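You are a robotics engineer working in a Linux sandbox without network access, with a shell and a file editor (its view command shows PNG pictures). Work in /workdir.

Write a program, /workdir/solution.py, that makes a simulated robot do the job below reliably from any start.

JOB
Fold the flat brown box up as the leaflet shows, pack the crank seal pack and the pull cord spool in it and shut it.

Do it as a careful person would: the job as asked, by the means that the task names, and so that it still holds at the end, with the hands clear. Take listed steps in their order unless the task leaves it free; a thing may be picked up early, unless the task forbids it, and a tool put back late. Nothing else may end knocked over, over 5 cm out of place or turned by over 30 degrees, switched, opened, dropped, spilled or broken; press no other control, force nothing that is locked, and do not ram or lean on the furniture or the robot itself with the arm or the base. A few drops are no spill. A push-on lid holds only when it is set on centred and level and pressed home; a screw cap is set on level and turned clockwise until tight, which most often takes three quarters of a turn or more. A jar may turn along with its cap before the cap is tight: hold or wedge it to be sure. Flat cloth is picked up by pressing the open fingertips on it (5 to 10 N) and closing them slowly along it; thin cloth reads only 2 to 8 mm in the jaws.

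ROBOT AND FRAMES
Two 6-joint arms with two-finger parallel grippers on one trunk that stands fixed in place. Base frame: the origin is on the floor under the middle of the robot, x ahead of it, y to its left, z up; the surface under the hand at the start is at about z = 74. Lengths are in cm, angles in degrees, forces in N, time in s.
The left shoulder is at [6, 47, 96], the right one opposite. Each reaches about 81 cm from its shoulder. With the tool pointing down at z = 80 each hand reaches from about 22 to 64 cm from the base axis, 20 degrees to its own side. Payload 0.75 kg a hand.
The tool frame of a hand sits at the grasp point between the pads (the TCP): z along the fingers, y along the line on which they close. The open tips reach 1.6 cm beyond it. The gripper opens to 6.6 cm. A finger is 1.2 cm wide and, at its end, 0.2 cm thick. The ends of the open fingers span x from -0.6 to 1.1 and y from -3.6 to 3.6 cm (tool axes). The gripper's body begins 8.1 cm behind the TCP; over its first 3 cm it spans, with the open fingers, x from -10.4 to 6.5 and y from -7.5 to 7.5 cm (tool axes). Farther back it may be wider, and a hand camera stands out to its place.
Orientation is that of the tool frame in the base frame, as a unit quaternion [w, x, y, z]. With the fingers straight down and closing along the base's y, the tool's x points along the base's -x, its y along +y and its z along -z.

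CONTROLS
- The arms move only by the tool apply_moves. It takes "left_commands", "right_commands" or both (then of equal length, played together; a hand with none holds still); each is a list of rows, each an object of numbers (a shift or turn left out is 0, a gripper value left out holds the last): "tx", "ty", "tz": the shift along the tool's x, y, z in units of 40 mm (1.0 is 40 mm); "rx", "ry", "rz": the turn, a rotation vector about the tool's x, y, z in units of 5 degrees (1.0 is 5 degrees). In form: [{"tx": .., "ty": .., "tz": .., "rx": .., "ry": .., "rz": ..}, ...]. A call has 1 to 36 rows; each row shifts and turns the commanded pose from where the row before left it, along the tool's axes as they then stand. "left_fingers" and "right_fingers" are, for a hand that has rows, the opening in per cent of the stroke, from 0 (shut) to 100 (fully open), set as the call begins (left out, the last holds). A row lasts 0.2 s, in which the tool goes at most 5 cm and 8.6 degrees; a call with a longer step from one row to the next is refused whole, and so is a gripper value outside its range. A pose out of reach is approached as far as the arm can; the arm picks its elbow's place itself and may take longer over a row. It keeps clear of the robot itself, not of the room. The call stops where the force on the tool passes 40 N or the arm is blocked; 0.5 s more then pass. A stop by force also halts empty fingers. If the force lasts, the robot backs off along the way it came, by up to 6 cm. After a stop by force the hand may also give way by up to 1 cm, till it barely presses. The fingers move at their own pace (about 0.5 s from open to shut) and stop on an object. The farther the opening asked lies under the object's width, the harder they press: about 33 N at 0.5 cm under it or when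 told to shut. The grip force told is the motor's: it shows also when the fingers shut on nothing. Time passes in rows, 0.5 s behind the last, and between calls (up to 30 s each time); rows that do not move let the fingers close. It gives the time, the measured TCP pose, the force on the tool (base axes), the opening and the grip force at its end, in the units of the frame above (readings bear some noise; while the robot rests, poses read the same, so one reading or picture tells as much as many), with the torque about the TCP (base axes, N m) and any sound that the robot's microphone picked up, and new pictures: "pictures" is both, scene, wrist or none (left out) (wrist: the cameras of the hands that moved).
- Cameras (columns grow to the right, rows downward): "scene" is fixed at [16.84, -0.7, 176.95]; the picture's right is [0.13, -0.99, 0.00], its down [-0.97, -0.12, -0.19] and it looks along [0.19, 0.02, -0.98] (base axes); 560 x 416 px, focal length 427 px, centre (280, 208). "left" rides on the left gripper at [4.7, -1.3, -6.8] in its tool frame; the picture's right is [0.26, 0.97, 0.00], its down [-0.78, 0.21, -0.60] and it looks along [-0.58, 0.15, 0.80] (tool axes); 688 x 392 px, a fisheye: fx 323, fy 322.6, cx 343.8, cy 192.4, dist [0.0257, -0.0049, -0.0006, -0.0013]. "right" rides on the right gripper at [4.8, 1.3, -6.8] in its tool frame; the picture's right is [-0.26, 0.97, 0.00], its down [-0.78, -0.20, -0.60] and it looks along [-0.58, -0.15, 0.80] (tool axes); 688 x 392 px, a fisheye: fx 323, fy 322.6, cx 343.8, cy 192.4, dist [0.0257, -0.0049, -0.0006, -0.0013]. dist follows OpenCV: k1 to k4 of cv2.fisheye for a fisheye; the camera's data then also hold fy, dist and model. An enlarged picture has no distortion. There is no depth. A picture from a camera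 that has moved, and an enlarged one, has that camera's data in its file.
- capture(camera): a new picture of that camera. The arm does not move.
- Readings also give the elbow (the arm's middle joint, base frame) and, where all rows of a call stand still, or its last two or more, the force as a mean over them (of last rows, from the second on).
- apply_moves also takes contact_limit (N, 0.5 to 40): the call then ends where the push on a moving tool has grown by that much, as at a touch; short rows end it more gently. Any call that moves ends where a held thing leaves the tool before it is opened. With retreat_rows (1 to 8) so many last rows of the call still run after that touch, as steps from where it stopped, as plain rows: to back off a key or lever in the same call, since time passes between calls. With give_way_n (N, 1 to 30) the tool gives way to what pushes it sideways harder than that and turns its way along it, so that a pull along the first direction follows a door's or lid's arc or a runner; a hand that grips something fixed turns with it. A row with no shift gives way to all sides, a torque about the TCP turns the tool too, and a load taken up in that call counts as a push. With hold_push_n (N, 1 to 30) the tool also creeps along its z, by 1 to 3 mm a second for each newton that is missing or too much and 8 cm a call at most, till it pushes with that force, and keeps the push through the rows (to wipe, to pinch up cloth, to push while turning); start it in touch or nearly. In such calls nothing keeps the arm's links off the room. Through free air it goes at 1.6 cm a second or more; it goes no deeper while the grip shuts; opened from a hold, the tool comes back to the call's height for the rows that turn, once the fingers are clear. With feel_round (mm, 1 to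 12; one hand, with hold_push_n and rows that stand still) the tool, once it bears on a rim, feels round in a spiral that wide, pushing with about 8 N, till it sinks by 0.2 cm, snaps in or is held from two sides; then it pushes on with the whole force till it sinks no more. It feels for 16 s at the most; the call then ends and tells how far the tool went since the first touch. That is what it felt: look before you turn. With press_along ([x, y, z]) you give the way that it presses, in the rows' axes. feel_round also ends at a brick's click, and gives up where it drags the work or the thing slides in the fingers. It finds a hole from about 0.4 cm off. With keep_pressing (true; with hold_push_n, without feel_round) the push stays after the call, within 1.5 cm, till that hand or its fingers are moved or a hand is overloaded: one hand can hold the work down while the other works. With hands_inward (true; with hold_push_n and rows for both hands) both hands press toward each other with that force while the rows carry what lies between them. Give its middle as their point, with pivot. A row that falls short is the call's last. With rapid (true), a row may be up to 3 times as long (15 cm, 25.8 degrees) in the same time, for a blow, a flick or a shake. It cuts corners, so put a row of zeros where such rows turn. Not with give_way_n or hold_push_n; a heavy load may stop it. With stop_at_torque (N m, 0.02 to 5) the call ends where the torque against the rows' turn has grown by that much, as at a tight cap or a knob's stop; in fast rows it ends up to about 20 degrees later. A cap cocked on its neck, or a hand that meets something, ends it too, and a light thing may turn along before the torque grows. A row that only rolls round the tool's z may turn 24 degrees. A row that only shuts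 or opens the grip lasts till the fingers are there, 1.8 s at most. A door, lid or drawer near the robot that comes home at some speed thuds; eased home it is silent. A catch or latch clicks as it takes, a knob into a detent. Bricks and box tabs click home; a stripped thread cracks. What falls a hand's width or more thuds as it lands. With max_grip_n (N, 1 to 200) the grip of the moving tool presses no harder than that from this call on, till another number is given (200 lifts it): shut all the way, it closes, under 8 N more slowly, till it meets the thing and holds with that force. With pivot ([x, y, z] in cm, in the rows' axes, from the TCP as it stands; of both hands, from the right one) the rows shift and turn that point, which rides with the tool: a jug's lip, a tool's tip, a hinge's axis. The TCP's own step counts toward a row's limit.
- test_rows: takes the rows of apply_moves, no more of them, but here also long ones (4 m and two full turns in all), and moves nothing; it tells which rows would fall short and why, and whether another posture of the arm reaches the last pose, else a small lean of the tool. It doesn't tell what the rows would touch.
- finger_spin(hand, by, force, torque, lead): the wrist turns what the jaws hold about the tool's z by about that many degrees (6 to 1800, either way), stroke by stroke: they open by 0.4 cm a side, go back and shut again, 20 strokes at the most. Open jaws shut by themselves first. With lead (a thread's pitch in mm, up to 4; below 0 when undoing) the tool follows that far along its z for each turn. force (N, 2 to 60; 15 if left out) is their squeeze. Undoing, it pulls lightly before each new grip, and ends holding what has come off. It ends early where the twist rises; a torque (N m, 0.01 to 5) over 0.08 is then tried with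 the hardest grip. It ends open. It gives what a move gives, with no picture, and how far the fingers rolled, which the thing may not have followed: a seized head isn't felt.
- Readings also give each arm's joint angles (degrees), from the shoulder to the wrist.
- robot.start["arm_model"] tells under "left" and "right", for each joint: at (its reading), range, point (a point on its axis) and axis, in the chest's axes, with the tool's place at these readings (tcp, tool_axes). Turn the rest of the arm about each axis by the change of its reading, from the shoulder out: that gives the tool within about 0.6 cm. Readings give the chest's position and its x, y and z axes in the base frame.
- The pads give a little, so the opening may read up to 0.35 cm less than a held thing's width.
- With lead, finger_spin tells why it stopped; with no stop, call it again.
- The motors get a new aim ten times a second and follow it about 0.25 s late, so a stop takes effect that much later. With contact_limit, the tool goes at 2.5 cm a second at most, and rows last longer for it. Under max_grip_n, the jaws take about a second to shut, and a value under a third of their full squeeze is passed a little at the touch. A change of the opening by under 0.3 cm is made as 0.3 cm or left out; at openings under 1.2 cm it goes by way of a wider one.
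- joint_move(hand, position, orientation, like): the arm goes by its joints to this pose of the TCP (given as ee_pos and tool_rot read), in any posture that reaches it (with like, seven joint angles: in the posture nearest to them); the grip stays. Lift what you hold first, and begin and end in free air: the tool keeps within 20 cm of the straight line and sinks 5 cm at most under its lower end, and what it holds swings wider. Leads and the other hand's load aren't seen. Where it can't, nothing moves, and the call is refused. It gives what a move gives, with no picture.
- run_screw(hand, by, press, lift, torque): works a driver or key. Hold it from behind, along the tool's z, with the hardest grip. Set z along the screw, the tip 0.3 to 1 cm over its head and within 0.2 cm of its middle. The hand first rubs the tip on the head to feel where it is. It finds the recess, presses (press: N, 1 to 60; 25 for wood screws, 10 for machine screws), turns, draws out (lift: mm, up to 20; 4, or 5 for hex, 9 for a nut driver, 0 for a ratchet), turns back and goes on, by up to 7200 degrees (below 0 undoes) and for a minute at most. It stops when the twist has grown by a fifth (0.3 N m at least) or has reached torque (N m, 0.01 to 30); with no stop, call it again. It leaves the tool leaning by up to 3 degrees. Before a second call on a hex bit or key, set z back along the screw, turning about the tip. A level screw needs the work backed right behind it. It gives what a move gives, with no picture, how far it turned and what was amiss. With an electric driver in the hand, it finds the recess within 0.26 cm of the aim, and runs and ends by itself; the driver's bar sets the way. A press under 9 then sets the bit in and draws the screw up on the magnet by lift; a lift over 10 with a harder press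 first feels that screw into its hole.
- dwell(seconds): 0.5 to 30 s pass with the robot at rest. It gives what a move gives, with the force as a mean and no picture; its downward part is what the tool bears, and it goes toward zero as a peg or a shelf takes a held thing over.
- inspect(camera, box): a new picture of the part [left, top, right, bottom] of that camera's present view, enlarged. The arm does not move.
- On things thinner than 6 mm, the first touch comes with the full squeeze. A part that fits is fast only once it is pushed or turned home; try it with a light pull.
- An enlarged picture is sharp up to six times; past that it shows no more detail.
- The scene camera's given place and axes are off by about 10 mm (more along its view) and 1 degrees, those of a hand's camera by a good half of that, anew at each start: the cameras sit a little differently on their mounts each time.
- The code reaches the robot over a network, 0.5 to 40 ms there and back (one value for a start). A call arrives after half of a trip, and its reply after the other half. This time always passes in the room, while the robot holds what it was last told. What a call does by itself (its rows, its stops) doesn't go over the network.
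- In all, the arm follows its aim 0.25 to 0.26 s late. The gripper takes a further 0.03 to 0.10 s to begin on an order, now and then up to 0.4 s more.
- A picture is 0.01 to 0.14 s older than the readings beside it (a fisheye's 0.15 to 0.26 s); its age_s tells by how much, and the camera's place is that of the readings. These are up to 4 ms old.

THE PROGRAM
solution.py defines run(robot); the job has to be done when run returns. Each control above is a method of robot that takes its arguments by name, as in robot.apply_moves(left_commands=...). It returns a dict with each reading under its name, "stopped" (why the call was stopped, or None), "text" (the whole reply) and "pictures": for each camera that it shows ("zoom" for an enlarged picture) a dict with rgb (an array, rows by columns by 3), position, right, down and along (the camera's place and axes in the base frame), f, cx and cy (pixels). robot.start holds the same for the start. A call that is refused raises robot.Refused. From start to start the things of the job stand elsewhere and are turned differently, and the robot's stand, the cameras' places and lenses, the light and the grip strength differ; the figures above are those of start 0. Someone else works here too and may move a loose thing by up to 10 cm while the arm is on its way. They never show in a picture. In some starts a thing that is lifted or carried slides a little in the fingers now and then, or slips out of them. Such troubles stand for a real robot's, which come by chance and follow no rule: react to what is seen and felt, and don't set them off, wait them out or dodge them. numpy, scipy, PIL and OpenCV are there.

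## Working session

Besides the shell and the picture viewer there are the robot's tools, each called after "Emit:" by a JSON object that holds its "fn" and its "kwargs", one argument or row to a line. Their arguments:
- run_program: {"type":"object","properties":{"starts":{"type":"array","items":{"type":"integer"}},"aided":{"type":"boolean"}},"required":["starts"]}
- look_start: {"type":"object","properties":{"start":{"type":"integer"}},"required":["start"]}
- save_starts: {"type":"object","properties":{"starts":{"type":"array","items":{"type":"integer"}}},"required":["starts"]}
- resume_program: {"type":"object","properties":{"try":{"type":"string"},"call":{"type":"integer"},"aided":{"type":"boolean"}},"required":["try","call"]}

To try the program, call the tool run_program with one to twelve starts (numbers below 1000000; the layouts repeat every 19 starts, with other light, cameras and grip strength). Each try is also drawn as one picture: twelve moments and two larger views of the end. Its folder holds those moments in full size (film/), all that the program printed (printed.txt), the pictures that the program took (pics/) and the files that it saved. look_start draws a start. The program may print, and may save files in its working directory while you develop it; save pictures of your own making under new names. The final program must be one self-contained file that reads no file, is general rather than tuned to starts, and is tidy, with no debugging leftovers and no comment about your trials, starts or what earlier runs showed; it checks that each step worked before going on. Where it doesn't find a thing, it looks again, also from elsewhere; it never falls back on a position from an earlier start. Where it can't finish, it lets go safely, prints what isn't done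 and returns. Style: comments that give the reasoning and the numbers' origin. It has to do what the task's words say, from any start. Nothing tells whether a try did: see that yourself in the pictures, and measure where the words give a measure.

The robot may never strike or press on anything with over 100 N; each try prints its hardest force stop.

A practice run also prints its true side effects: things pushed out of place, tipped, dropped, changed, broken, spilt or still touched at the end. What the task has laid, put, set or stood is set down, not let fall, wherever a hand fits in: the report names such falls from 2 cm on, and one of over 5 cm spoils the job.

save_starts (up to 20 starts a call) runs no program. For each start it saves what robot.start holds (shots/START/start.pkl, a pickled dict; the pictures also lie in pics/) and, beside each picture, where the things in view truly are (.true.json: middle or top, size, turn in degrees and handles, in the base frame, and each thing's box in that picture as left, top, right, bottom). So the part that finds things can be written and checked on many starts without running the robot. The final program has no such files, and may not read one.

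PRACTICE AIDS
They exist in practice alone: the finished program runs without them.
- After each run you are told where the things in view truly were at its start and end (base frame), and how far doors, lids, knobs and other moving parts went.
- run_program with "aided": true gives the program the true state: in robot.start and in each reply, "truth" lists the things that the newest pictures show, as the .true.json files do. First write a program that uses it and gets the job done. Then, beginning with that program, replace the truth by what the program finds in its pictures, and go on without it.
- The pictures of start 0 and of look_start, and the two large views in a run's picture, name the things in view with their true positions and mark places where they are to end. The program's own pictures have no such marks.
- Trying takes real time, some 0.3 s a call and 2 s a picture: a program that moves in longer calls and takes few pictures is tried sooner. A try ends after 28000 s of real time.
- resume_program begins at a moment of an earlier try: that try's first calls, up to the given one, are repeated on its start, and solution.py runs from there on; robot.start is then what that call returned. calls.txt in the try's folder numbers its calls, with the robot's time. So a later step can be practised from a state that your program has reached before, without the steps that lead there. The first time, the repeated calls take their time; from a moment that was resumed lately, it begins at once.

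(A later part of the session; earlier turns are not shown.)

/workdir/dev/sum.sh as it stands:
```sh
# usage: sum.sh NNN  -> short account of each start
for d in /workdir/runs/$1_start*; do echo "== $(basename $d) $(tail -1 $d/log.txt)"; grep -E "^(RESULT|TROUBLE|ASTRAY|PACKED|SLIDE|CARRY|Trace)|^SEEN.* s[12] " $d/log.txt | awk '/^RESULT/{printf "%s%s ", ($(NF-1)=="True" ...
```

Emit:
{"fn": "run_program", "kwargs": {
  "starts": [24,27,31,26,35,23,25,28,32,34],
  "aided": true
}}

```text
start 24: the program ran to its end; ended at 906 s after 551 calls; force stops 0; side effects: none; picture: runs/062_start24/film.png
truly, at the start (base frame, cm): flat brown box middle [37.3, 10.1, 74.1], turned -1.0 degrees; crank seal pack middle [42.9, -27.1, 74.9], turned 149.0 degrees; flat brown box inside top [37.3, 10.2, 74.3], turned -1.0 degrees; pull cord spool middle [41.2, -16.9, 75.0], turned -87.0 degrees; flat brown box left side middle [25.7, 10.2, 74.1], turned to -0.0 degrees (shut 90.0, open 0.0); flat brown box front wall middle [37.2, -0.5, 74.1], turned to -0.0 degrees (shut 90.0, open 0.0); flat brown box back wall middle [37.4, 20.6, 74.1], turned to -0.0 degrees (shut 90.0, open 0.0); flat brown box left front ear middle [25.6, -0.1, 74.1], turned to -0.0 degrees (shut 90.0, open 0.0); flat brown box left back ear middle [25.9, 20.5, 74.1], turned to 0.0 degrees (shut 90.0, open 0.0); flat brown box wall top middle [37.1, -3.8, 74.1], turned to -0.0 degrees (shut 90.0, open 0.0); flat brown box right side middle [48.8, 9.9, 74.1], turned to -0.0 degrees (shut 90.0, open 0.0); flat brown box inner wall middle [37.1, -6.9, 74.1], turned to -0.0 degrees (shut 90.0, open 0.0); flat brown box right front ear middle [48.7, -0.3, 74.1], turned to -0.0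 degrees (shut 90.0, open 0.0); flat brown box right back ear middle [49.0, 20.2, 74.1], turned to 0.0 degrees (shut 90.0, open 0.0); flat brown box lid middle [37.5, 30.7, 74.1], turned to 0.0 degrees (shut 90.0, open 0.0); flat brown box left lid wing middle [27.1, 31.2, 74.1], turned to 0.0 degrees (shut 90.0, open 0.0)
truly, at the end (base frame, cm): flat brown box inside top [35.5, 0.3, 74.3], turned -10.0 degrees; flat brown box wall top middle [34.2, -7.1, 80.0], turned to 81.5 degrees (shut 90.0, open 0.0); flat brown box left back ear middle [31.0, 8.3, 77.1], turned to 89.5 degrees (shut 90.0, open 0.0); flat brown box front wall middle [34.1, -7.5, 77.1], turned to 89.6 degrees (shut 90.0, open 0.0); flat brown box inner wall middle [34.2, -6.8, 77.2], turned to 98.2 degrees (shut 90.0, open 0.0); flat brown box back wall middle [36.8, 7.8, 77.1], turned to 88.0 degrees (shut 90.0, open 0.0)
truly, parts that move: flat brown box left side turns from 90 (shut) to 0 (open) degrees: -0 at the start, -0 to 155.7 on the way, 89.7 at the end; flat brown box front wall turns from 90 (shut) to 0 (open) degrees: -0 at the start, -0.3 to 90.5 on the way, 89.6 at the end; flat brown box back wall turns from 90 (shut) to 0 (open) degrees: -0 at the start, -1.1 to 90.4 on the way, 88 at the end; flat brown box left front ear turns from 90 (shut) to 0 (open) degrees: -0 at the start, -61.1 to 154.6 on the way, 89.6 at the end; flat brown box left back ear turns from 90 (shut) to 0 (open) degrees: 0 at the start, -61 to 154.8 on the way, 89.5 at the end; flat brown box wall top turns from 90 (shut) to 0 (open) degrees: -0 at the start, -0.5 to 97.3 on the way, 81.5 at the end; flat brown box right side turns from 90 (shut) to 0 (open) degrees: -0 at the start, -0 to 154.3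 on the way, 89.6 at the end; flat brown box inner wall turns from 90 (shut) to 0 (open) degrees: -0 at the start, -0 to 109.4 on the way, 98.2 at the end
Trouble: the right hand's grip reads 0.0 cm
The box is folded, packed and shut.

start 27: the program ran to its end; ended at 974 s after 569 calls; force stops 0; side effects: none; picture: runs/062_start27/film.png
truly, at the start (base frame, cm): flat brown box middle [28.1, 8.7, 74.1], turned -37.0 degrees; crank seal pack middle [34.2, -18.2, 74.9], turned -53.0 degrees; flat brown box inside top [28.2, 8.8, 74.3], turned -37.0 degrees; pull cord spool middle [47.6, -17.6, 75.0], turned 134.0 degrees; flat brown box right front ear middle [31.2, -6.5, 74.1], turned to -0.0 degrees (shut 90.0, open 0.0); flat brown box back wall middle [34.4, 17.1, 74.1], turned to -0.0 degrees (shut 90.0, open 0.0); flat brown box right side middle [37.4, 1.8, 74.1], turned to -0.0 degrees (shut 90.0, open 0.0); flat brown box right back ear middle [43.5, 10.0, 74.1], turned to 0.0 degrees (shut 90.0, open 0.0); flat brown box front wall middle [21.8, 0.2, 74.1], turned to -0.0 degrees (shut 90.0, open 0.0); flat brown box left side middle [18.8, 15.5, 74.1], turned to -0.0 degrees (shut 90.0, open 0.0); flat brown box wall top middle [19.8, -2.4, 74.1], turned to -0.0 degrees (shut 90.0, open 0.0); flat brown box inner wall middle [17.9, -5.0, 74.1], turned to -0.0 degrees (shut 90.0, open 0.0); flat brown box left back ear middle [24.9, 23.8, 74.1], turned to 0.0 degrees (shut 90.0, open 0.0); flat brown box lid middle [40.4, 25.2, 74.1], turned to -0.0 degrees (shut 90.0, open 0.0); flat brown box right lid wing middle [48.9, 19.3, 74.1], turned to 0.0 degrees (shut 90.0, open 0.0); flat brown box left lid wing middle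 [32.2, 31.7, 74.1], turned to 0.0 degrees (shut 90.0, open 0.0)
truly, at the end (base frame, cm): flat brown box inside top [37.6, -0.3, 74.3], turned 0.0 degrees; flat brown box wall top middle [37.6, -7.8, 80.0], turned to 80.3 degrees (shut 90.0, open 0.0); flat brown box left front ear middle [31.8, -7.8, 77.1], turned to 89.6 degrees (shut 90.0, open 0.0); flat brown box front wall middle [37.5, -8.1, 77.1], turned to 89.6 degrees (shut 90.0, open 0.0); flat brown box inner wall middle [37.6, -7.4, 77.2], turned to 98.9 degrees (shut 90.0, open 0.0); flat brown box left back ear middle [31.9, 6.9, 77.1], turned to 89.9 degrees (shut 90.0, open 0.0); flat brown box back wall middle [37.7, 7.3, 77.1], turned to 88.0 degrees (shut 90.0, open 0.0)
truly, parts that move: flat brown box right front ear turns from 90 (shut) to 0 (open) degrees: -0 at the start, -70.5 to 153.9 on the way, 89.6 at the end; flat brown box back wall turns from 90 (shut) to 0 (open) degrees: -0 at the start, -0.8 to 90.4 on the way, 88 at the end; flat brown box right side turns from 90 (shut) to 0 (open) degrees: -0 at the start, -0 to 158.7 on the way, 89.7 at the end; flat brown box right back ear turns from 90 (shut) to 0 (open) degrees: 0 at the start, -70.4 to 153.1 on the way, 89.4 at the end; flat brown box front wall turns from 90 (shut) to 0 (open) degrees: -0 at the start, -0.2 to 90.5 on the way, 89.6 at the end; flat brown box left side turns from 90 (shut) to 0 (open) degrees: -0 at the start, -0 to 152.5 on the way, 89.7 at the end; flat brown box wall top turns from 90 (shut) to 0 (open) degrees: -0 at the start, -0.5 to 98.3 on the way, 80.3 at the end; flat brown box inner wall turns from 90 (shut) to 0 (open) degrees: -0 at the start, -0 to 107.4 on the way, 98.9 at the end
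Trouble: the right hand's grip reads 0.0 cm
The box is folded, packed and shut.

start 31: the program ran to its end; ended at 436 s after 244 calls; force stops 0; side effects: none; picture: runs/062_start31/film.png
truly, at the start (base frame, cm): flat brown box middle [38.0, 4.9, 74.1], turned 31.0 degrees; crank seal pack middle [41.0, -20.0, 74.9], turned -10.0 degrees; flat brown box inside top [37.9, 5.0, 74.3], turned 31.0 degrees; pull cord spool middle [46.1, -29.5, 75.0], turned -60.0 degrees; flat brown box left side middle [28.1, -1.1, 74.1], turned to -0.0 degrees (shut 90.0, open 0.0); flat brown box left back ear middle [22.8, 7.7, 74.1], turned to 0.0 degrees (shut 90.0, open 0.0); flat brown box back wall middle [32.5, 14.0, 74.1], turned to -0.0 degrees (shut 90.0, open 0.0); flat brown box left front ear middle [33.4, -9.9, 74.1], turned to -0.0 degrees (shut 90.0, open 0.0); flat brown box front wall middle [43.4, -4.2, 74.1], turned to -0.0 degrees (shut 90.0, open 0.0); flat brown box left lid wing middle [18.3, 17.5, 74.1], turned to 0.0 degrees (shut 90.0, open 0.0); flat brown box inner wall middle [46.8, -9.7, 74.1], turned to -0.0 degrees (shut 90.0, open 0.0); flat brown box lid middle [27.4, 22.6, 74.1], turned to -0.0 degrees (shut 90.0, open 0.0); flat brown box wall top middle [45.1, -6.9, 74.1], turned to -0.0 degrees (shut 90.0, open 0.0); flat brown box right side middle [47.9, 10.9, 74.1], turned to -0.0 degrees (shut 90.0, open 0.0); flat brown box right back ear middle [42.6, 19.6, 74.1], turned to 0.0 degrees (shut 90.0, open 0.0); flat brown box right front ear middle [53.2, 2.1, 74.1], turned to -0.0 degrees (shut 90.0, open 0.0)
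truly, at the end (base frame, cm): flat brown box middle [44.7, -0.8, 74.1], turned 20.0 degrees; crank seal pack middle [34.0, -31.1, 74.9], turned 0.0 degrees; flat brown box inside top [44.6, -0.6, 74.3], turned 20.0 degrees; pull cord spool middle [46.1, -29.5, 75.0], turned -60.0 degrees; flat brown box lid flap middle [34.2, 27.5, 74.2], turned to 0.0 degrees (shut 90.0, open 0.0); flat brown box lid middle [37.5, 18.6, 74.2], turned to -0.2 degrees (shut 90.0, open 0.0); flat brown box left lid wing middle [27.6, 15.3, 74.2], turned to 0.0 degrees (shut 90.0, open 0.0); flat brown box left front ear middle [37.5, -14.4, 74.6], turned to 0.0 degrees (shut 90.0, open 0.0); flat brown box right lid wing middle [47.1, 22.5, 74.2], turned to 0.1 degrees (shut 90.0, open 0.0); flat brown box inner wall middle [50.6, -16.7, 74.2], turned to -0.0 degrees (shut 90.0, open 0.0); flat brown box wall top middle [49.5, -13.7, 74.2], turned to -0.0 degrees (shut 90.0, open 0.0); flat brown box right back ear middle [51.1, 11.9, 77.1], turned to -38.1 degrees (shut 90.0, open 0.0); flat brown box back wall middle [41.0, 9.1, 74.2], turned to 0.1 degrees (shut 90.0, open 0.0)
truly, parts that move: flat brown box left side turns from 90 (shut) to 0 (open) degrees: -0 at the start, -0 to 26.6 on the way, 9.9 at the end; flat brown box left back ear turns from 90 (shut) to 0 (open) degrees: 0 at the start, 0 to 0.1 on the way, 0.1 at the end; flat brown box back wall turns from 90 (shut) to 0 (open) degrees: -0 at the start, -0 to 0.2 on the way, 0.1 at the end; flat brown box left front ear turns from 90 (shut) to 0 (open) degrees: -0 at the start, -0 to -0 on the way, 0 at the end; flat brown box front wall turns from 90 (shut) to 0 (open) degrees: -0 at the start, -0 to 0.9 on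 the way, 0.2 at the end; flat brown box left lid wing turns from 90 (shut) to 0 (open) degrees: 0 at the start, 0 to 0.1 on the way, 0 at the end; flat brown box inner wall turns from 90 (shut) to 0 (open) degrees: -0 at the start, -0 to -0 on the way, -0 at the end; flat brown box lid turns from 90 (shut) to 0 (open) degrees: -0 at the start, -0.3 to -0 on the way, -0.2 at the end
Trouble: failed to lift the near side
Not done: lift the near side; fold up the near side; fold in the far front ear; fold in the near front ear; fold in the far back ear; fold in the near back ear; lift the front wall's edge; stand the front wall up; roll the front wall over the ears; lift the lid's edge; stand the back wall up; turn up the far wing; fold in the far wing; turn up the near wing; fold in the near wing; fold in the lid's flap; pack the crank seal pack; pack the pull cord spool; shut the lid

start 26: the program ran to its end; ended at 881 s after 525 calls; force stops 0; side effects: none; picture: runs/062_start26/film.png
truly, at the start (base frame, cm): flat brown box middle [39.4, 12.2, 74.1], turned 11.0 degrees; crank seal pack middle [49.7, -25.6, 74.9], turned -62.0 degrees; flat brown box inside top [39.3, 12.4, 74.3], turned 11.0 degrees; pull cord spool middle [38.9, -16.1, 75.0], turned 154.0 degrees; flat brown box left side middle [28.0, 10.0, 74.1], turned to 0.0 degrees (shut 90.0, open 0.0); flat brown box left back ear middle [26.1, 20.1, 74.1], turned to 0.0 degrees (shut 90.0, open 0.0); flat brown box back wall middle [37.4, 22.6, 74.1], turned to -0.0 degrees (shut 90.0, open 0.0); flat brown box left front ear middle [30.0, 0.0, 74.1], turned to -0.0 degrees (shut 90.0, open 0.0); flat brown box front wall middle [41.4, 1.8, 74.1], turned to -0.0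 degrees (shut 90.0, open 0.0); flat brown box wall top middle [42.0, -1.3, 74.1], turned to -0.0 degrees (shut 90.0, open 0.0); flat brown box right side middle [50.7, 14.4, 74.1], turned to -0.0 degrees (shut 90.0, open 0.0); flat brown box inner wall middle [42.6, -4.5, 74.1], turned to -0.0 degrees (shut 90.0, open 0.0); flat brown box right back ear middle [48.8, 24.5, 74.1], turned to 0.0 degrees (shut 90.0, open 0.0); flat brown box lid middle [35.5, 32.5, 74.1], turned to 0.0 degrees (shut 90.0, open 0.0); flat brown box right front ear middle [52.6, 4.3, 74.1], turned to -0.0 degrees (shut 90.0, open 0.0); flat brown box left lid wing middle [25.2, 30.9, 74.1], turned to 0.0 degrees (shut 90.0, open 0.0)
truly, at the end (base frame, cm): flat brown box inside top [37.3, -0.2, 74.3], turned -11.0 degrees; flat brown box wall top middle [35.8, -7.6, 80.0], turned to 81.3 degrees (shut 90.0, open 0.0); flat brown box left back ear middle [33.1, 8.0, 77.0], turned to 89.5 degrees (shut 90.0, open 0.0); flat brown box front wall middle [35.8, -7.9, 77.1], turned to 89.6 degrees (shut 90.0, open 0.0); flat brown box inner wall middle [35.9, -7.2, 77.2], turned to 98.5 degrees (shut 90.0, open 0.0); flat brown box back wall middle [38.8, 7.3, 77.1], turned to 87.9 degrees (shut 90.0, open 0.0)
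truly, parts that move: flat brown box left side turns from 90 (shut) to 0 (open) degrees: 0 at the start, 0 to 156.6 on the way, 90 at the end; flat brown box left back ear turns from 90 (shut) to 0 (open) degrees: 0 at the start, -63.8 to 155.8 on the way, 89.5 at the end; flat brown box back wall turns from 90 (shut) to 0 (open) degrees: -0 at the start, -1 to 90.4 on the way, 87.9 at the end; flat brown box left front ear turns from 90 (shut) to 0 (open) degrees: -0 at the start, -63.8 to 156 on the way, 89.6 at the end; flat brown box front wall turns from 90 (shut) to 0 (open) degrees: -0 at the start, -0.2 to 90.5 on the way, 89.6 at the end; flat brown box wall top turns from 90 (shut) to 0 (open) degrees: -0 at the start, -0.5 to 97.3 on the way, 81.3 at the end; flat brown box right side turns from 90 (shut) to 0 (open) degrees: -0 at the start, -0 to 157.4 on the way, 90 at the end; flat brown box inner wall turns from 90 (shut) to 0 (open) degrees: -0 at the start, -0 to 112.1 on the way, 98.5 at the end
Trouble: the right hand has met something
The box is folded, packed and shut.

start 35: the program ran to its end; ended at 966 s after 582 calls; force stops 0; side effects: none; picture: runs/062_start35/film.png
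truly, at the start (base frame, cm): flat brown box middle [36.3, 8.7, 74.1], turned 24.0 degrees; crank seal pack middle [26.2, -19.9, 74.9], turned 95.0 degrees; flat brown box inside top [36.2, 8.8, 74.3], turned 24.0 degrees; pull cord spool middle [31.7, -31.3, 75.0], turned -26.0 degrees; flat brown box left side middle [25.8, 3.9, 74.1], turned to -0.0 degrees (shut 90.0, open 0.0); flat brown box left back ear middle [21.5, 13.2, 74.1], turned to 0.0 degrees (shut 90.0, open 0.0); flat brown box back wall middle [31.9, 18.3, 74.1], turned to -0.0 degrees (shut 90.0, open 0.0); flat brown box left front ear middle [30.1, -5.5, 74.1], turned to -0.0 degrees (shut 90.0, open 0.0); flat brown box front wall middle [40.7, -1.0, 74.1], turned to -0.0 degrees (shut 90.0, open 0.0); flat brown box left lid wing middle [18.1, 23.4, 74.1], turned to 0.0 degrees (shut 90.0, open 0.0); flat brown box inner wall middle [43.4, -6.8, 74.1], turned to -0.0 degrees (shut 90.0, open 0.0); flat brown box lid middle [27.8, 27.4, 74.1], turned to 0.0 degrees (shut 90.0, open 0.0); flat brown box wall top middle [42.0, -3.9, 74.1], turned to -0.0 degrees (shut 90.0, open 0.0); flat brown box right side middle [46.8, 13.5, 74.1], turned to -0.0 degrees (shut 90.0, open 0.0); flat brown box right back ear middle [42.6, 22.8, 74.1], turned to 0.0 degrees (shut 90.0, open 0.0); flat brown box right front ear middle [51.1, 4.1, 74.1], turned to -0.0 degrees (shut 90.0, open 0.0)
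truly, at the end (base frame, cm): flat brown box middle [39.4, -2.0, 74.1], turned -11.0 degrees; flat brown box inside top [39.4, -1.8, 74.3], turned -11.0 degrees; flat brown box wall top middle [38.0, -9.2, 80.0], turned to 80.4 degrees (shut 90.0, open 0.0); flat brown box front wall middle [37.9, -9.5, 77.1], turned to 89.6 degrees (shut 90.0, open 0.0); flat brown box inner wall middle [38.1, -8.8, 77.2], turned to 98.8 degrees (shut 90.0, open 0.0); flat brown box lid flap middle [38.2, -8.4, 77.0], turned to 85.6 degrees (shut 90.0, open 0.0); flat brown box left back ear middle [35.1, 6.3, 77.1], turned to 89.8 degrees (shut 90.0, open 0.0); flat brown box back wall middle [40.8, 5.7, 77.1], turned to 88.0 degrees (shut 90.0, open 0.0)
truly, parts that move: flat brown box left side turns from 90 (shut) to 0 (open) degrees: -0 at the start, -0 to 149.6 on the way, 89.6 at the end; flat brown box left back ear turns from 90 (shut) to 0 (open) degrees: 0 at the start, -38.6 to 153.3 on the way, 89.8 at the end; flat brown box back wall turns from 90 (shut) to 0 (open) degrees: -0 at the start, -1 to 90.4 on the way, 88 at the end; flat brown box left front ear turns from 90 (shut) to 0 (open) degrees: -0 at the start, -38.7 to 155.9 on the way, 89.6 at the end; flat brown box front wall turns from 90 (shut) to 0 (open) degrees: -0 at the start, -0.2 to 90.5 on the way, 89.6 at the end; flat brown box left lid wing turns from 90 (shut) to 0 (open) degrees: 0 at the start, -0.1 to 158.7 on the way, 92.4 at the end; flat brown box inner wall turns from 90 (shut) to 0 (open) degrees: -0 at the start, -0 to 108.5 on the way, 98.8 at the end; flat brown box lid turns from 90 (shut) to 0 (open) degrees: 0 at the start, -3.8 to 94.2 on the way, 94.2 at the end
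The box is folded, packed and shut.

start 23: the program ran to its end; ended at 1004 s after 616 calls; force stops 0; side effects: none; picture: runs/062_start23/film.png
truly, at the start (base frame, cm): flat brown box middle [33.0, 7.2, 74.1], turned 9.0 degrees; crank seal pack middle [44.0, -25.8, 74.9], turned 48.0 degrees; flat brown box inside top [33.0, 7.4, 74.3], turned 9.0 degrees; pull cord spool middle [31.3, -23.2, 75.0], turned 32.0 degrees; flat brown box back wall middle [31.3, 17.7, 74.1], turned to -0.0 degrees (shut 90.0, open 0.0); flat brown box right side middle [44.4, 9.1, 74.1], turned to -0.0 degrees (shut 90.0, open 0.0); flat brown box front wall middle [34.7, -3.2, 74.1], turned to -0.0 degrees (shut 90.0, open 0.0); flat brown box left side middle [21.6, 5.4, 74.1], turned to -0.0 degrees (shut 90.0, open 0.0); flat brown box right back ear middle [42.8, 19.2, 74.1], turned to 0.0 degrees (shut 90.0, open 0.0); flat brown box wall top middle [35.3, -6.4, 74.1], turned to -0.0 degrees (shut 90.0, open 0.0); flat brown box right front ear middle [46.1, -1.0, 74.1], turned to -0.0 degrees (shut 90.0, open 0.0); flat brown box left back ear middle [20.0, 15.5, 74.1], turned to 0.0 degrees (shut 90.0, open 0.0); flat brown box left front ear middle [23.3, -4.8, 74.1], turned to -0.0 degrees (shut 90.0, open 0.0); flat brown box inner wall middle [35.8, -9.6, 74.1], turned to -0.0 degrees (shut 90.0, open 0.0); flat brown box lid middle [29.7, 27.6, 74.1], turned to 0.0 degrees (shut 90.0, open 0.0); flat brown box right lid wing middle [39.9, 29.6, 74.1], turned to 0.0 degrees (shut 90.0, open 0.0)
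truly, at the end (base frame, cm): flat brown box inside top [35.0, 0.0, 74.3], turned -10.0 degrees; flat brown box wall top middle [33.7, -7.4, 80.0], turned to 80.9 degrees (shut 90.0, open 0.0); flat brown box front wall middle [33.6, -7.7, 77.1], turned to 89.6 degrees (shut 90.0, open 0.0); flat brown box left back ear middle [30.6, 8.0, 77.1], turned to 89.7 degrees (shut 90.0, open 0.0); flat brown box inner wall middle [33.7, -7.0, 77.2], turned to 98.3 degrees (shut 90.0, open 0.0); flat brown box back wall middle [36.3, 7.5, 77.1], turned to 88.0 degrees (shut 90.0, open 0.0)
truly, parts that move: flat brown box back wall turns from 90 (shut) to 0 (open) degrees: -0 at the start, -0.9 to 90.4 on the way, 88 at the end; flat brown box right side turns from 90 (shut) to 0 (open) degrees: -0 at the start, -0 to 158.3 on the way, 89.6 at the end; flat brown box front wall turns from 90 (shut) to 0 (open) degrees: -0 at the start, -0.6 to 90.5 on the way, 89.6 at the end; flat brown box left side turns from 90 (shut) to 0 (open) degrees: -0 at the start, -0 to 150.4 on the way, 89.6 at the end; flat brown box right back ear turns from 90 (shut) to 0 (open) degrees: 0 at the start, -69.1 to 153 on the way, 89.4 at the end; flat brown box wall top turns from 90 (shut) to 0 (open) degrees: -0 at the start, -0.6 to 97.5 on the way, 80.9 at the end; flat brown box right front ear turns from 90 (shut) to 0 (open) degrees: -0 at the start, -69.2 to 154.4 on the way, 89.6 at the end; flat brown box left back ear turns from 90 (shut) to 0 (open) degrees: 0 at the start, -41.9 to 156 on the way, 89.7 at the end
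Trouble: forced abort
The box is folded, packed and shut.

start 25: the program ran to its end; ended at 1096 s after 689 calls; force stops 0; side effects: none; picture: runs/062_start25/film.png
truly, at the start (base frame, cm): flat brown box middle [28.7, 2.8, 74.1], turned -16.0 degrees; crank seal pack middle [52.1, -11.7, 74.9], turned 59.0 degrees; flat brown box inside top [28.7, 2.9, 74.3], turned -16.0 degrees; pull cord spool middle [45.9, -24.3, 75.0], turned 31.0 degrees; flat brown box right side middle [39.8, -0.5, 74.1], turned to -0.0 degrees (shut 90.0, open 0.0); flat brown box back wall middle [31.6, 12.9, 74.1], turned to -0.0 degrees (shut 90.0, open 0.0); flat brown box right back ear middle [42.6, 9.4, 74.1], turned to 0.0 degrees (shut 90.0, open 0.0); flat brown box right front ear middle [36.9, -10.3, 74.1], turned to -0.0 degrees (shut 90.0, open 0.0); flat brown box front wall middle [25.7, -7.4, 74.1], turned to -0.0 degrees (shut 90.0, open 0.0); flat brown box lid middle [34.5, 22.6, 74.1], turned to 0.0 degrees (shut 90.0, open 0.0); flat brown box right lid wing middle [44.5, 20.0, 74.1], turned to 0.0 degrees (shut 90.0, open 0.0); flat brown box left side middle [17.6, 6.0, 74.1], turned to -0.0 degrees (shut 90.0, open 0.0); flat brown box left back ear middle [20.5, 15.8, 74.1], turned to 0.0 degrees (shut 90.0, open 0.0); flat brown box wall top middle [24.8, -10.5, 74.1], turned to -0.0 degrees (shut 90.0, open 0.0); flat brown box inner wall middle [23.9, -13.6, 74.1], turned to -0.0 degrees (shut 90.0, open 0.0); flat brown box left front ear middle [14.7, -3.9, 74.1], turned to -0.0 degrees (shut 90.0, open 0.0)
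truly, at the end (base frame, cm): flat brown box inside top [35.3, -3.8, 74.3], turned -8.0 degrees; flat brown box wall top middle [34.3, -11.2, 80.0], turned to 81.0 degrees (shut 90.0, open 0.0); flat brown box front wall middle [34.2, -11.6, 77.1], turned to 89.6 degrees (shut 90.0, open 0.0); flat brown box inner wall middle [34.3, -10.9, 77.2], turned to 98.2 degrees (shut 90.0, open 0.0); leaflet middle [59.5, 25.7, 87.3], turned -87.0 degrees; flat brown box lid middle [35.4, -3.3, 79.6], turned to 94.7 degrees (shut 90.0, open 0.0); flat brown box left back ear middle [30.7, 4.1, 77.1], turned to 89.5 degrees (shut 90.0, open 0.0)
truly, parts that move: flat brown box right side turns from 90 (shut) to 0 (open) degrees: -0 at the start, -0 to 157.8 on the way, 90.2 at the end; flat brown box back wall turns from 90 (shut) to 0 (open) degrees: -0 at the start, -1.1 to 90.4 on the way, 88 at the end; flat brown box right back ear turns from 90 (shut) to 0 (open) degrees: 0 at the start, -67.1 to 154.2 on the way, 89.5 at the end; flat brown box right front ear turns from 90 (shut) to 0 (open) degrees: -0 at the start, -67.1 to 152.6 on the way, 89.6 at the end; flat brown box front wall turns from 90 (shut) to 0 (open) degrees: -0 at the start, -2.1 to 90.5 on the way, 89.6 at the end; flat brown box lid turns from 90 (shut) to 0 (open) degrees: 0 at the start, -8.4 to 94.7 on the way, 94.7 at the end; flat brown box right lid wing turns from 90 (shut) to 0 (open) degrees: 0 at the start, 0 to 160.4 on the way, 92.2 at the end; flat brown box left side turns from 90 (shut) to 0 (open) degrees: -0 at the start, -0 to 154 on the way, 89.8 at the end
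Trouble: forced abort
Trouble: carrying the pull cord spool was stopped (stopped in row 11 (right hand): the held thing left the tool; the commanded pose is now the measured one)
The box is folded, packed and shut.

start 28: the program ran to its end; ended at 958 s after 607 calls; force stops 1, the hardest at 40 N; side effects: none; picture: runs/062_start28/film.png
truly, at the start (base frame, cm): flat brown box middle [34.0, -1.9, 74.1], turned -17.0 degrees; crank seal pack middle [52.0, -24.9, 74.9], turned -6.0 degrees; flat brown box inside top [34.0, -1.7, 74.3], turned -17.0 degrees; pull cord spool middle [25.4, -29.8, 75.0], turned -65.0 degrees; flat brown box left side middle [22.9, 1.4, 74.1], turned to -0.0 degrees (shut 90.0, open 0.0); flat brown box left back ear middle [25.8, 11.3, 74.1], turned to 0.0 degrees (shut 90.0, open 0.0); flat brown box back wall middle [37.0, 8.3, 74.1], turned to -0.0 degrees (shut 90.0, open 0.0); flat brown box left front ear middle [20.0, -8.4, 74.1], turned to -0.0 degrees (shut 90.0, open 0.0); flat brown box front wall middle [30.9, -12.0, 74.1], turned to -0.0 degrees (shut 90.0, open 0.0); flat brown box wall top middle [30.0, -15.1, 74.1], turned to -0.0 degrees (shut 90.0, open 0.0); flat brown box right side middle [45.1, -5.2, 74.1], turned to -0.0 degrees (shut 90.0, open 0.0); flat brown box inner wall middle [29.1, -18.2, 74.1], turned to -0.0 degrees (shut 90.0, open 0.0); flat brown box right back ear middle [48.0, 4.6, 74.1], turned to 0.0 degrees (shut 90.0, open 0.0); flat brown box lid middle [39.9, 17.9, 74.1], turned to 0.0 degrees (shut 90.0, open 0.0); flat brown box left lid wing middle [30.0, 21.2, 74.1], turned to 0.0 degrees (shut 90.0, open 0.0); flat brown box right front ear middle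 [42.1, -15.0, 74.1], turned to -0.0 degrees (shut 90.0, open 0.0)
truly, at the end (base frame, cm): flat brown box inside top [38.0, 0.3, 74.3], turned -3.0 degrees; flat brown box wall top middle [37.6, -7.2, 80.0], turned to 80.5 degrees (shut 90.0, open 0.0); flat brown box left back ear middle [32.7, 7.7, 77.1], turned to 89.5 degrees (shut 90.0, open 0.0); flat brown box front wall middle [37.6, -7.6, 77.1], turned to 89.6 degrees (shut 90.0, open 0.0); flat brown box back wall middle [38.4, 7.8, 77.1], turned to 88.0 degrees (shut 90.0, open 0.0); flat brown box inner wall middle [37.6, -6.9, 77.2], turned to 98.7 degrees (shut 90.0, open 0.0)
truly, parts that move: flat brown box left side turns from 90 (shut) to 0 (open) degrees: -0 at the start, -0 to 152.5 on the way, 89.8 at the end; flat brown box left back ear turns from 90 (shut) to 0 (open) degrees: 0 at the start, -49.9 to 153.9 on the way, 89.5 at the end; flat brown box back wall turns from 90 (shut) to 0 (open) degrees: -0 at the start, -1.6 to 90.4 on the way, 88 at the end; flat brown box left front ear turns from 90 (shut) to 0 (open) degrees: -0 at the start, -49.9 to 155.7 on the way, 89.6 at the end; flat brown box front wall turns from 90 (shut) to 0 (open) degrees: -0 at the start, -0.1 to 90.6 on the way, 89.6 at the end; flat brown box wall top turns from 90 (shut) to 0 (open) degrees: -0 at the start, -0.5 to 97.2 on the way, 80.5 at the end; flat brown box right side turns from 90 (shut) to 0 (open) degrees: -0 at the start, -0 to 158.3 on the way, 90 at the end; flat brown box inner wall turns from 90 (shut) to 0 (open) degrees: -0 at the start, -0 to 111.4 on the way, 98.7 at the end
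Trouble: the left hand was stopped (stopped in row 4 (right hand): the force on the tool passed its limit at 40 N (the readings are from after the stop); the commanded pose is now the measured one)
The box is folded, packed and shut.

start 32: the program ran to its end; ended at 1064 s after 656 calls; force stops 0; side effects: none; picture: runs/062_start32/film.png
truly, at the start (base frame, cm): flat brown box middle [42.2, 2.8, 74.1], turned 15.0 degrees; crank seal pack middle [49.2, -23.1, 74.9], turned -154.0 degrees; flat brown box inside top [42.2, 3.0, 74.3], turned 15.0 degrees; pull cord spool middle [30.8, -18.2, 75.0], turned -35.0 degrees; flat brown box left back ear middle [28.4, 9.6, 74.1], turned to 0.0 degrees (shut 90.0, open 0.0); flat brown box back wall middle [39.4, 13.0, 74.1], turned to -0.0 degrees (shut 90.0, open 0.0); flat brown box left lid wing middle [26.6, 20.3, 74.1], turned to 0.0 degrees (shut 90.0, open 0.0); flat brown box lid middle [36.7, 22.7, 74.1], turned to 0.0 degrees (shut 90.0, open 0.0); flat brown box left side middle [31.1, -0.3, 74.1], turned to -0.0 degrees (shut 90.0, open 0.0); flat brown box left front ear middle [33.8, -10.1, 74.1], turned to -0.0 degrees (shut 90.0, open 0.0); flat brown box right back ear middle [50.6, 15.8, 74.1], turned to 0.0 degrees (shut 90.0, open 0.0); flat brown box right lid wing middle [46.7, 25.8, 74.1], turned to 0.0 degrees (shut 90.0, open 0.0); flat brown box inner wall middle [46.8, -13.6, 74.1], turned to -0.0 degrees (shut 90.0, open 0.0); flat brown box wall top middle [45.9, -10.5, 74.1], turned to -0.0 degrees (shut 90.0, open 0.0); flat brown box lid flap middle [34.2, 31.9, 74.1], turned to 0.0 degrees (shut 90.0, open 0.0); flat brown box front wall middle [45.1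, -7.4, 74.1], turned to -0.0 degrees (shut 90.0, open 0.0)
truly, at the end (base frame, cm): flat brown box inside top [40.1, -3.5, 74.3], turned 0.0 degrees; flat brown box wall top middle [40.1, -11.0, 80.0], turned to 80.9 degrees (shut 90.0, open 0.0); flat brown box front wall middle [40.1, -11.3, 77.1], turned to 89.6 degrees (shut 90.0, open 0.0); flat brown box inner wall middle [40.1, -10.6, 77.2], turned to 98.3 degrees (shut 90.0, open 0.0); flat brown box lid flap middle [40.1, -10.2, 77.0], turned to 86.0 degrees (shut 90.0, open 0.0); flat brown box left back ear middle [34.4, 3.7, 77.1], turned to 89.5 degrees (shut 90.0, open 0.0)
truly, parts that move: flat brown box left back ear turns from 90 (shut) to 0 (open) degrees: 0 at the start, -48.9 to 155.8 on the way, 89.5 at the end; flat brown box back wall turns from 90 (shut) to 0 (open) degrees: -0 at the start, -0.5 to 90.4 on the way, 87.9 at the end; flat brown box left lid wing turns from 90 (shut) to 0 (open) degrees: 0 at the start, -0.1 to 164.5 on the way, 93.5 at the end; flat brown box lid turns from 90 (shut) to 0 (open) degrees: 0 at the start, -11.3 to 93.9 on the way, 93.9 at the end; flat brown box left side turns from 90 (shut) to 0 (open) degrees: -0 at the start, -0 to 152.2 on the way, 89.6 at the end; flat brown box left front ear turns from 90 (shut) to 0 (open) degrees: -0 at the start, -49 to 154.8 on the way, 89.6 at the end; flat brown box right back ear turns from 90 (shut) to 0 (open) degrees: 0 at the start, -66.2 to 153.1 on the way, 89.4 at the end; flat brown box right lid wing turns from 90 (shut) to 0 (open) degrees: 0 at the start, 0 to 165 on the way, 95.8 at the end
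The box is folded, packed and shut.

start 34: the program ran to its end; ended at 1002 s after 588 calls; force stops 0; side effects: none; picture: runs/062_start34/film.png
truly, at the start (base frame, cm): flat brown box middle [42.8, 15.9, 74.1], turned 21.0 degrees; crank seal pack middle [39.6, -17.5, 74.9], turned -28.0 degrees; flat brown box inside top [42.8, 16.0, 74.3], turned 21.0 degrees; pull cord spool middle [53.0, -13.1, 75.0], turned 128.0 degrees; flat brown box left side middle [32.0, 11.7, 74.1], turned to -0.0 degrees (shut 90.0, open 0.0); flat brown box left front ear middle [35.7, 2.1, 74.1], turned to -0.0 degrees (shut 90.0, open 0.0); flat brown box left back ear middle [28.4, 21.3, 74.1], turned to 0.0 degrees (shut 90.0, open 0.0); flat brown box front wall middle [46.6, 6.0, 74.1], turned to -0.0 degrees (shut 90.0, open 0.0); flat brown box back wall middle [39.1, 25.7, 74.1], turned to -0.0 degrees (shut 90.0, open 0.0); flat brown box wall top middle [47.8, 2.9, 74.1], turned to -0.0 degrees (shut 90.0, open 0.0); flat brown box inner wall middle [48.9, 0.0, 74.1], turned to -0.0 degrees (shut 90.0, open 0.0); flat brown box left lid wing middle [25.6, 31.7, 74.1], turned to 0.0 degrees (shut 90.0, open 0.0); flat brown box right side middle [53.6, 20.0, 74.1], turned to -0.0 degrees (shut 90.0, open 0.0); flat brown box lid middle [35.5, 35.1, 74.1], turned to 0.0 degrees (shut 90.0, open 0.0); flat brown box right front ear middle [57.3, 10.4, 74.1], turned to -0.0 degrees (shut 90.0, open 0.0); flat brown box right back ear middle [50.0, 29.6, 74.1], turned to 0.0 degrees (shut 90.0, open 0.0)
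truly, at the end (base frame, cm): flat brown box middle [37.2, 0.6, 74.1], turned -2.0 degrees; flat brown box inside top [37.2, 0.7, 74.3], turned -2.0 degrees; flat brown box wall top middle [36.9, -6.8, 80.0], turned to 80.0 degrees (shut 90.0, open 0.0); flat brown box left back ear middle [31.7, 8.1, 77.1], turned to 89.8 degrees (shut 90.0, open 0.0); flat brown box back wall middle [37.5, 8.3, 77.1], turned to 88.0 degrees (shut 90.0, open 0.0); flat brown box front wall middle [36.9, -7.1, 77.1], turned to 89.6 degrees (shut 90.0, open 0.0); flat brown box inner wall middle [36.9, -6.4, 77.2], turned to 99.2 degrees (shut 90.0, open 0.0); flat brown box lid flap middle [36.9, -5.9, 77.0], turned to 85.6 degrees (shut 90.0, open 0.0)
truly, parts that move: flat brown box left side turns from 90 (shut) to 0 (open) degrees: -0 at the start, -0 to 148.6 on the way, 89.6 at the end; flat brown box left front ear turns from 90 (shut) to 0 (open) degrees: -0 at the start, -34.8 to 155.9 on the way, 89.6 at the end; flat brown box left back ear turns from 90 (shut) to 0 (open) degrees: 0 at the start, -34.7 to 155.1 on the way, 89.8 at the end; flat brown box front wall turns from 90 (shut) to 0 (open) degrees: -0 at the start, -0.8 to 90.5 on the way, 89.6 at the end; flat brown box back wall turns from 90 (shut) to 0 (open) degrees: -0 at the start, -1.7 to 90.4 on the way, 88 at the end; flat brown box wall top turns from 90 (shut) to 0 (open) degrees: -0 at the start, -0.5 to 96.9 on the way, 80 at the end; flat brown box inner wall turns from 90 (shut) to 0 (open) degrees: -0 at the start, -0 to 111.6 on the way, 99.2 at the end; flat brown box left lid wing turns from 90 (shut) to 0 (open) degrees: 0 at the start, 0 to 160.9 on the way, 93.8 at the end
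The box is folded, packed and shut.
```

```bash
cd /workdir; sh dev/sum.sh 062 | cut -c1-420; grep -h "STEP roll" runs/062_start*/log.txt | grep -o "'side[+-]': [0-9]*" | tr '\n' ' '
```

```text
== 062_start23 END cpu86
12.1 35.6 92.0 S 0.8 11.3 29.6 S 88.4 87.9 S 89.5 86.9 87.0 2.3 44.6 [TROUBLE forced abort] !0 2 2.0 37.9 67.9 96.8 S 67.8 92.8 58.5 C [PACKED crank seal pack [-2.25  0.21  0.  ] 0.009165238365773326] C [PACKED pull cord spool [3.54 0.24 0.  ] 0.0] 177.2 
== 062_start24 END cpu90
8.4 34.4 89.5 S 7.1 28.1 91.0 89.7 87.1 S 86.7 86.8 2.1 45.6 S 2 2.1 37.3 67.2 97.1 66.9 92.5 57.7 C [TROUBLE the right hand's grip reads 0.0 cm] [PACKED crank seal pack [ 11.81 -25.7    0.  ] 0.9315200757000526] C [PACKED crank seal pack [-2.23 -0.16  0.  ] 0.0015094760071397567] C [PACKED pull cord spool [4.   0.27 0.  ] 0.0] 177.4 
== 062_start25 END cpu99
6.2 10.8 S 33.1 91.3 S 20.0 29.5 S 90.5 S 87.5 S 89.8 87.0 87.0 0.9 1.3 48.4 [TROUBLE forced abort] !0 2 2.1 36.7 S 69.2 94.2 S 67.2 92.7 57.4 C [PACKED crank seal pack [-1.95  1.3   0.  ] 0.008696492865210211] C [TROUBLE carrying the pull cord spool was stopped (stopped in row 11 (right hand): the held thing left the tool] [PACKED pull cord spool [  9.47 -12.53   0.  ] 0.0] C [PACKED pull cord spool [3.95 0.26 0.  ]
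== 062_start26 END cpu96
C 8.7 30.8 92.1 11.2 34.9 91.3 S 89.7 89.7 86.7 87.0 2.0 45.7 2 2.0 37.6 67.9 94.1 67.3 90.4 57.8 C [TROUBLE the right hand has met something] [PACKED crank seal pack [ 17.15 -22.36   0.  ] 0.6316344720366474] C [PACKED crank seal pack [-2.31  0.08  0.  ] 0.0013618012369009782] C [PACKED pull cord spool [4.04 0.06 0.  ] 0.0] 177.1 
== 062_start27 END cpu119
C 13.8 34.7 92.6 S 3.3 11.8 29.5 89.4 S C [TROUBLE the right hand's grip reads 0.0 cm] S C S 89.7 89.8 86.7 86.7 2.3 45.3 2 2.1 36.4 67.6 94.4 67.8 92.1 56.3 C [PACKED crank seal pack [-2.18 -0.07  0.  ] 0.012634144061140619] C [PACKED pull cord spool [ 4.15 -0.1   0.  ] 0.0] 177.0 
== 062_start28 END cpu88
9.2 35.2 91.8 S 7.9 S 8.9 [TROUBLE the left hand was stopped (stopped in row 4 (right hand): the force on the tool passed its limit at 40] !10.1 S 14.8 S 26.8 88.5 S 89.5 89.3 86.8 87.0 1.2 48.8 2 2.2 37.1 67.1 95.2 68.6 89.9 58.3 C [PACKED crank seal pack [-2.02  0.08  0.  ] 0.0003757824919929177] C [PACKED pull cord spool [4.1  0.31 0.  ] 0.0] 177.4 
== 062_start31 END cpu65
C 10.8 35.7 92.3 0.2 11.0 7.7 2.9 S 3.3 3.4 18.0 [TROUBLE failed to lift the near side] 
== 062_start32 END cpu96
5.4 9.8 S S S S 28.4 S S S 88.8 S 11.7 33.6 91.6 87.1 S 90.1 86.9 87.0 2.1 45.0 S 2 2.1 37.6 68.0 96.9 67.5 95.4 57.8 C [PACKED crank seal pack [-2.09  0.54  0.  ] 0.016134318847850774] C [PACKED pull cord spool [4.02 0.03 0.  ] 0.0] 177.3 
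== 062_start34 END cpu103
C S 1.9 0.0 11.6 36.3 89.8 2.5 9.7 30.0 87.7 S 89.7 89.8 86.3 87.0 2.1 45.9 2 1.1 38.3 67.9 96.5 68.0 95.5 58.1 C [PACKED crank seal pack [-2.2  0.5  0. ] 0.026265969850842195] C [PACKED pull cord spool [4.06 0.13 0.  ] 0.0] 177.3 
== 062_start35 END cpu85
10.6 34.4 90.7 S 3.4 7.5 28.5 88.2 S 89.7 90.0 S 86.8 87.0 2.1 45.0 2 1.8 37.0 67.6 96.6 S 67.9 94.3 58.0 C [PACKED crank seal pack [-2.29  0.26  0.  ] 0.04121790684549281] C [PACKED pull cord spool [3.8  0.29 0.  ] 0.0] 177.3 
'side+': 89 'side-': 89 'side-': 89 'side+': 89 'side+': 89 'side-': 89 'side-': 89 'side+': 90 'side+': 90 'side-': 89 'side-': 89 'side+': 89 'side-': 89 'side+': 89 'side-': 88 'side+': 89 'side-': 88 'side+': 89 
```

```bash
cd /workdir && awk '/STEP lift the near/{f=1} f' runs/062_start31/log.txt | grep -v "^SEEN\|^PLAN" | cut -c1-150 | head -75
```

```text
STEP lift the near side call 102 t216 cpu50 {'side+': 93, 'be+': -38, 'fe+': -38}
WAY 3 right 0.20436148971959678
#103 t218 n7 R[-3.36 -3.13  8.79] e[ 0.03 -0.07 -0.2 ] F[ 0  0 -4] o0.0
#104 t223 n18 L[3.5 3.  9. ] e[-0.32 -0.06  0.24] F[ 1 -5 -5] o0.0
#108 t226 n4 L[3.5 3.  1.5] e[-0.42 -0.05  0.2 ] F[0 4 3] o0.0
#109 t229 n11 L[3.5 3.  0.3] e[-0.48 -0.12  0.33] F[ 1 -4 28] o0.0
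#110 t232 n13 R[-11.99  -1.63   9.77] e[ 0.17 -0.22 -0.21] F[ 6  3 -2] o6.5
#114 t234 n1 L[3.48 3.06 0.3 ] e[-0.49 -0.05  0.35] F[ 0  1 18] o0.0
#115 t235 n4 R[-11.59  -1.63   1.97] e[-0.09 -0.31  0.  ] F[-3 -1  3] o6.5
#116 t236 n3 R[-11.59  -1.63   0.77] e[-0.06 -0.34  0.02] F[-4 -2 11] o6.6
#117 t237 n1 L[3.48 3.06 0.3 ] e[-0.55 -0.07  0.35] F[ 0 -1 22] o0.0
#118 t239 n5 R[-11.19  -1.63   0.77] e[ 0.58 -0.56  0.01] F[-14  -2   3] o6.6 box[38.   5.1 34. ]
#119 t243 n19 R[-10.42  -1.63   3.66] e[ 1.49 -0.82  0.69] F[ 0  0 -5] o6.5 box[38.4  5.3 35. ]
#120 t245 n7 R[-12.09  -1.63   2.77] e[ 0.14 -0.17 -0.06] F[ 7  3 -4] o6.5
#121 t246 n4 R[-12.09  -1.63   9.77] e[ 0.16 -0.02 -0.17] F[ 1 -1 -4] o6.5
RESULT lift the near side True 0.2
WAY 7 right 0.21981676461991084
#125 t254 n24 R[-11.99  -1.63   9.77] e[-0.05 -0.09  0.01] F[-5 -2  1] o6.5
#129 t257 n4 R[-11.59  -1.63   1.97] e[-0.06 -0.22  0.1 ] F[-6 -1  3] o6.5
#130 t258 n4 R[-11.59  -1.63   0.77] e[-0.01 -0.22  0.04] F[-1 -3  9] o6.6
#131 t260 n5 R[-11.19  -1.63   0.77] e[ 0.6  -0.51  0.19] F[-14  -1   3] o6.6 box[38.7  5.5 36. ]
#132 t264 n19 R[-10.42  -1.63   3.66] e[ 1.55 -0.79  0.69] F[ 1  0 -4] o6.5 box[39.1  5.8 37. ]
#133 t266 n7 R[-12.09  -1.63   2.77] e[-0.03 -0.19 -0.12] F[ 7  2 -3] o6.5
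#134 t268 n4 R[-12.09  -1.63   9.77] e[-0.1  -0.12 -0.11] F[ 0  0 -4] o6.5
RESULT lift the near side True 11.0
WAY 7 right 0.29314091534295406
#138 t270 n1 R[-11.99  -1.63   9.77] e[-0.01 -0.17  0.05] F[-6 -2  1] o6.5
#142 t273 n4 R[-11.55  -1.63   1.97] e[ 0.   -0.22  0.09] F[-5 -1  3] o6.5
#143 t275 n4 R[-11.55  -1.63   0.77] e[ 0.1  -0.21  0.08] F[-5 -1  3] o6.5
#144 t276 n5 R[-11.15  -1.63   0.77] e[ 0.92 -0.4   0.5 ] F[-9  1 -2] o6.6 side-=2 box[39.7  6.3 39. ]
#145 t282 n25 R[-7.77 -1.63  5.31] e[ 0.31 -0.64 -0.07] F[-7 -2  1] o6.5
#146 t284 n10 R[-12.09  -1.63   2.77] e[-0.01 -0.15 -0.01] F[ 7  2 -3] o6.5
#147 t286 n4 R[-12.09  -1.63   9.77] e[-0.12 -0.07 -0.13] F[ 0  0 -4] o6.5
RESULT lift the near side True 7.7
WAY 11 right 0.5734407162829775
#151 t293 n25 R[-12.01  -1.77   9.86] e[-0.13 -0.07 -0.04] F[0 0 2] o6.5
#155 t296 n4 R[-11.6   -1.77   2.06] e[ 0.14 -0.25  0.06] F[-5 -1  3] o6.5
#156 t297 n4 R[-11.6   -1.77   0.86] e[ 0.1  -0.2   0.03] F[-5 -1  4] o6.6
#157 t299 n5 R[-11.2   -1.77   0.86] e[ 0.24 -0.3  -0.  ] F[-17  -2  11] o6.6
#158 t303 n19 R[-10.43  -1.77   3.42] e[ 1.48 -0.87  0.77] F[ 1  1 -4] o6.5 side-=0 box[40.3  6.9 41. ]
#159 t305 n7 R[-12.11  -1.77   2.86] e[ 0.14 -0.11 -0.01] F[ 7  0 -5] o6.5
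#160 t307 n4 R[-12.11  -1.77   9.86] e[ 0.02 -0.06 -0.06] F[ 0  0 -5] o6.5
RESULT lift the near side True 2.9
SLIDE [40.41  7.01 40.75] -> [41.  -4.  -7.5] [41.  -4.  -7.5] 29 ('left', array([-0.31,  2.31,  1.89])) []
#164 t311 n7 L[0.   2.75 9.15] e[-0.64 -0.16  0.13] F[-1 -4 -4] o0.0
#165 t316 n22 R[-35.88 -25.27  32.41] e[ 0.09  0.41 -0.13] F[ 5 -1  2] o6.5
#166 t318 n9 L[0. 2. 9.] e[-0.13 -0.1   0.24] F[1 7 1] o6.5
#170 t321 n4 L[0.  2.  1.5] e[-0.19 -0.05  0.19] F[-1  1  3] o6.5
#171 t323 n8 L[0.  2.  0.3] e[-0.22 -0.18  0.23] F[-1 -6 16] o6.6
#172 t330 n29 L[-5.26 -7.45  0.3 ] e[0.09 0.15 0.21] F[ 3 11 18] o6.5 side+=91 box[42. -2. 20.]
#173 t332 n7 L[-0.   2.   0.3] e[ 0.2  -0.28  0.63] F[-1  1 -2] o6.5
#174 t334 n6 L[-0.  2.  9.] e[ 0.03 -0.08 -0.01] F[ 0  0 -4] o6.5
WAY 2 right 0.04
#178 t338 n11 L[3.5 3.  9. ] e[-0.12  0.02 -0.02] F[ 3 -5 -3] o0.0
#182 t341 n4 L[3.5 3.  1.5] e[-0.16  0.09  0.02] F[-3  5  2] o0.0
#183 t344 n11 L[3.5 3.  0.3] e[-0.04 -0.05  0.08] F[  8 -15  24] o0.0
#184 t348 n17 R[-11.99  -1.63   9.77] e[-0.06 -0.24  0.13] F[0 0 3] o6.5
#188 t350 n1 L[3.52 2.92 0.3 ] e[-0.05  0.02  0.08] F[-5  8 18] o0.0
#189 t352 n4 R[-11.59  -1.63   1.97] e[-0.04 -0.17  0.12] F[-3 -1  3] o6.5
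#190 t353 n1 L[3.52 2.92 0.3 ] e[-0.04  0.01  0.07] F[-2  3 25] o0.0
#191 t354 n4 R[-11.59  -1.63   0.77] e[-0.09 -0.23  0.05] F[-1 -2  9] o6.6
#192 t356 n5 R[-11.19  -1.63   0.77] e[ 0.29 -0.3   0.  ] F[-18  -5  11] o6.6
#193 t360 n19 R[-10.42  -1.63   3.61] e[ 1.64 -0.61  0.69] F[ 0  0 -5] o6.5 side-=2 box[42.7 -1.6 21. ]
#194 t362 n7 R[-12.09  -1.63   2.77] e[ 0.21 -0.15 -0.09] F[ 6  3 -4] o6.5
#195 t363 n4 R[-12.09  -1.63   9.77] e[-0.1  -0.17 -0.16] F[-1  0 -5] o6.5
RESULT lift the near side True 3.3
WAY 1 left 0.03889802882761475
#199 t367 n7 L[3.47 2.92 8.86] e[ 0.02 -0.17 -0.15] F[ 0  0 -4] o0.0
#200 t369 n6 R[ 3.5 -3.   9. ] e[-0.03 -0.24  0.19] F[-7 -1  1] o0.0
#204 t372 n4 R[ 3.5 -3.   1.5] e[ 0.33 -0.17  0.17] F[-7 -1  3] o0.0
#205 t375 n11 R[ 3.5 -3.   0.3] e[ 0.09 -0.21  0.23] F[ 6  2 29] o0.0
#206 t378 n13 L[-11.99   1.63   9.77] e[ 0.02 -0.22  0.45] F[ 0  2 -3] o6.5
#210 t380 n1 R[ 3.51 -3.1   0.3 ] e[ 0.05 -0.32  0.22] F[-3 -1 21] o0.0
#211 t382 n4 L[-11.59   1.63   1.97] e[ 0.03 -0.1   0.09] F[-1 -2  2] o6.5
#212 t383 n3 L[-11.59   1.63   0.77] e[-0.01  0.11  0.  ] F[-1  2 10] o6.5
```

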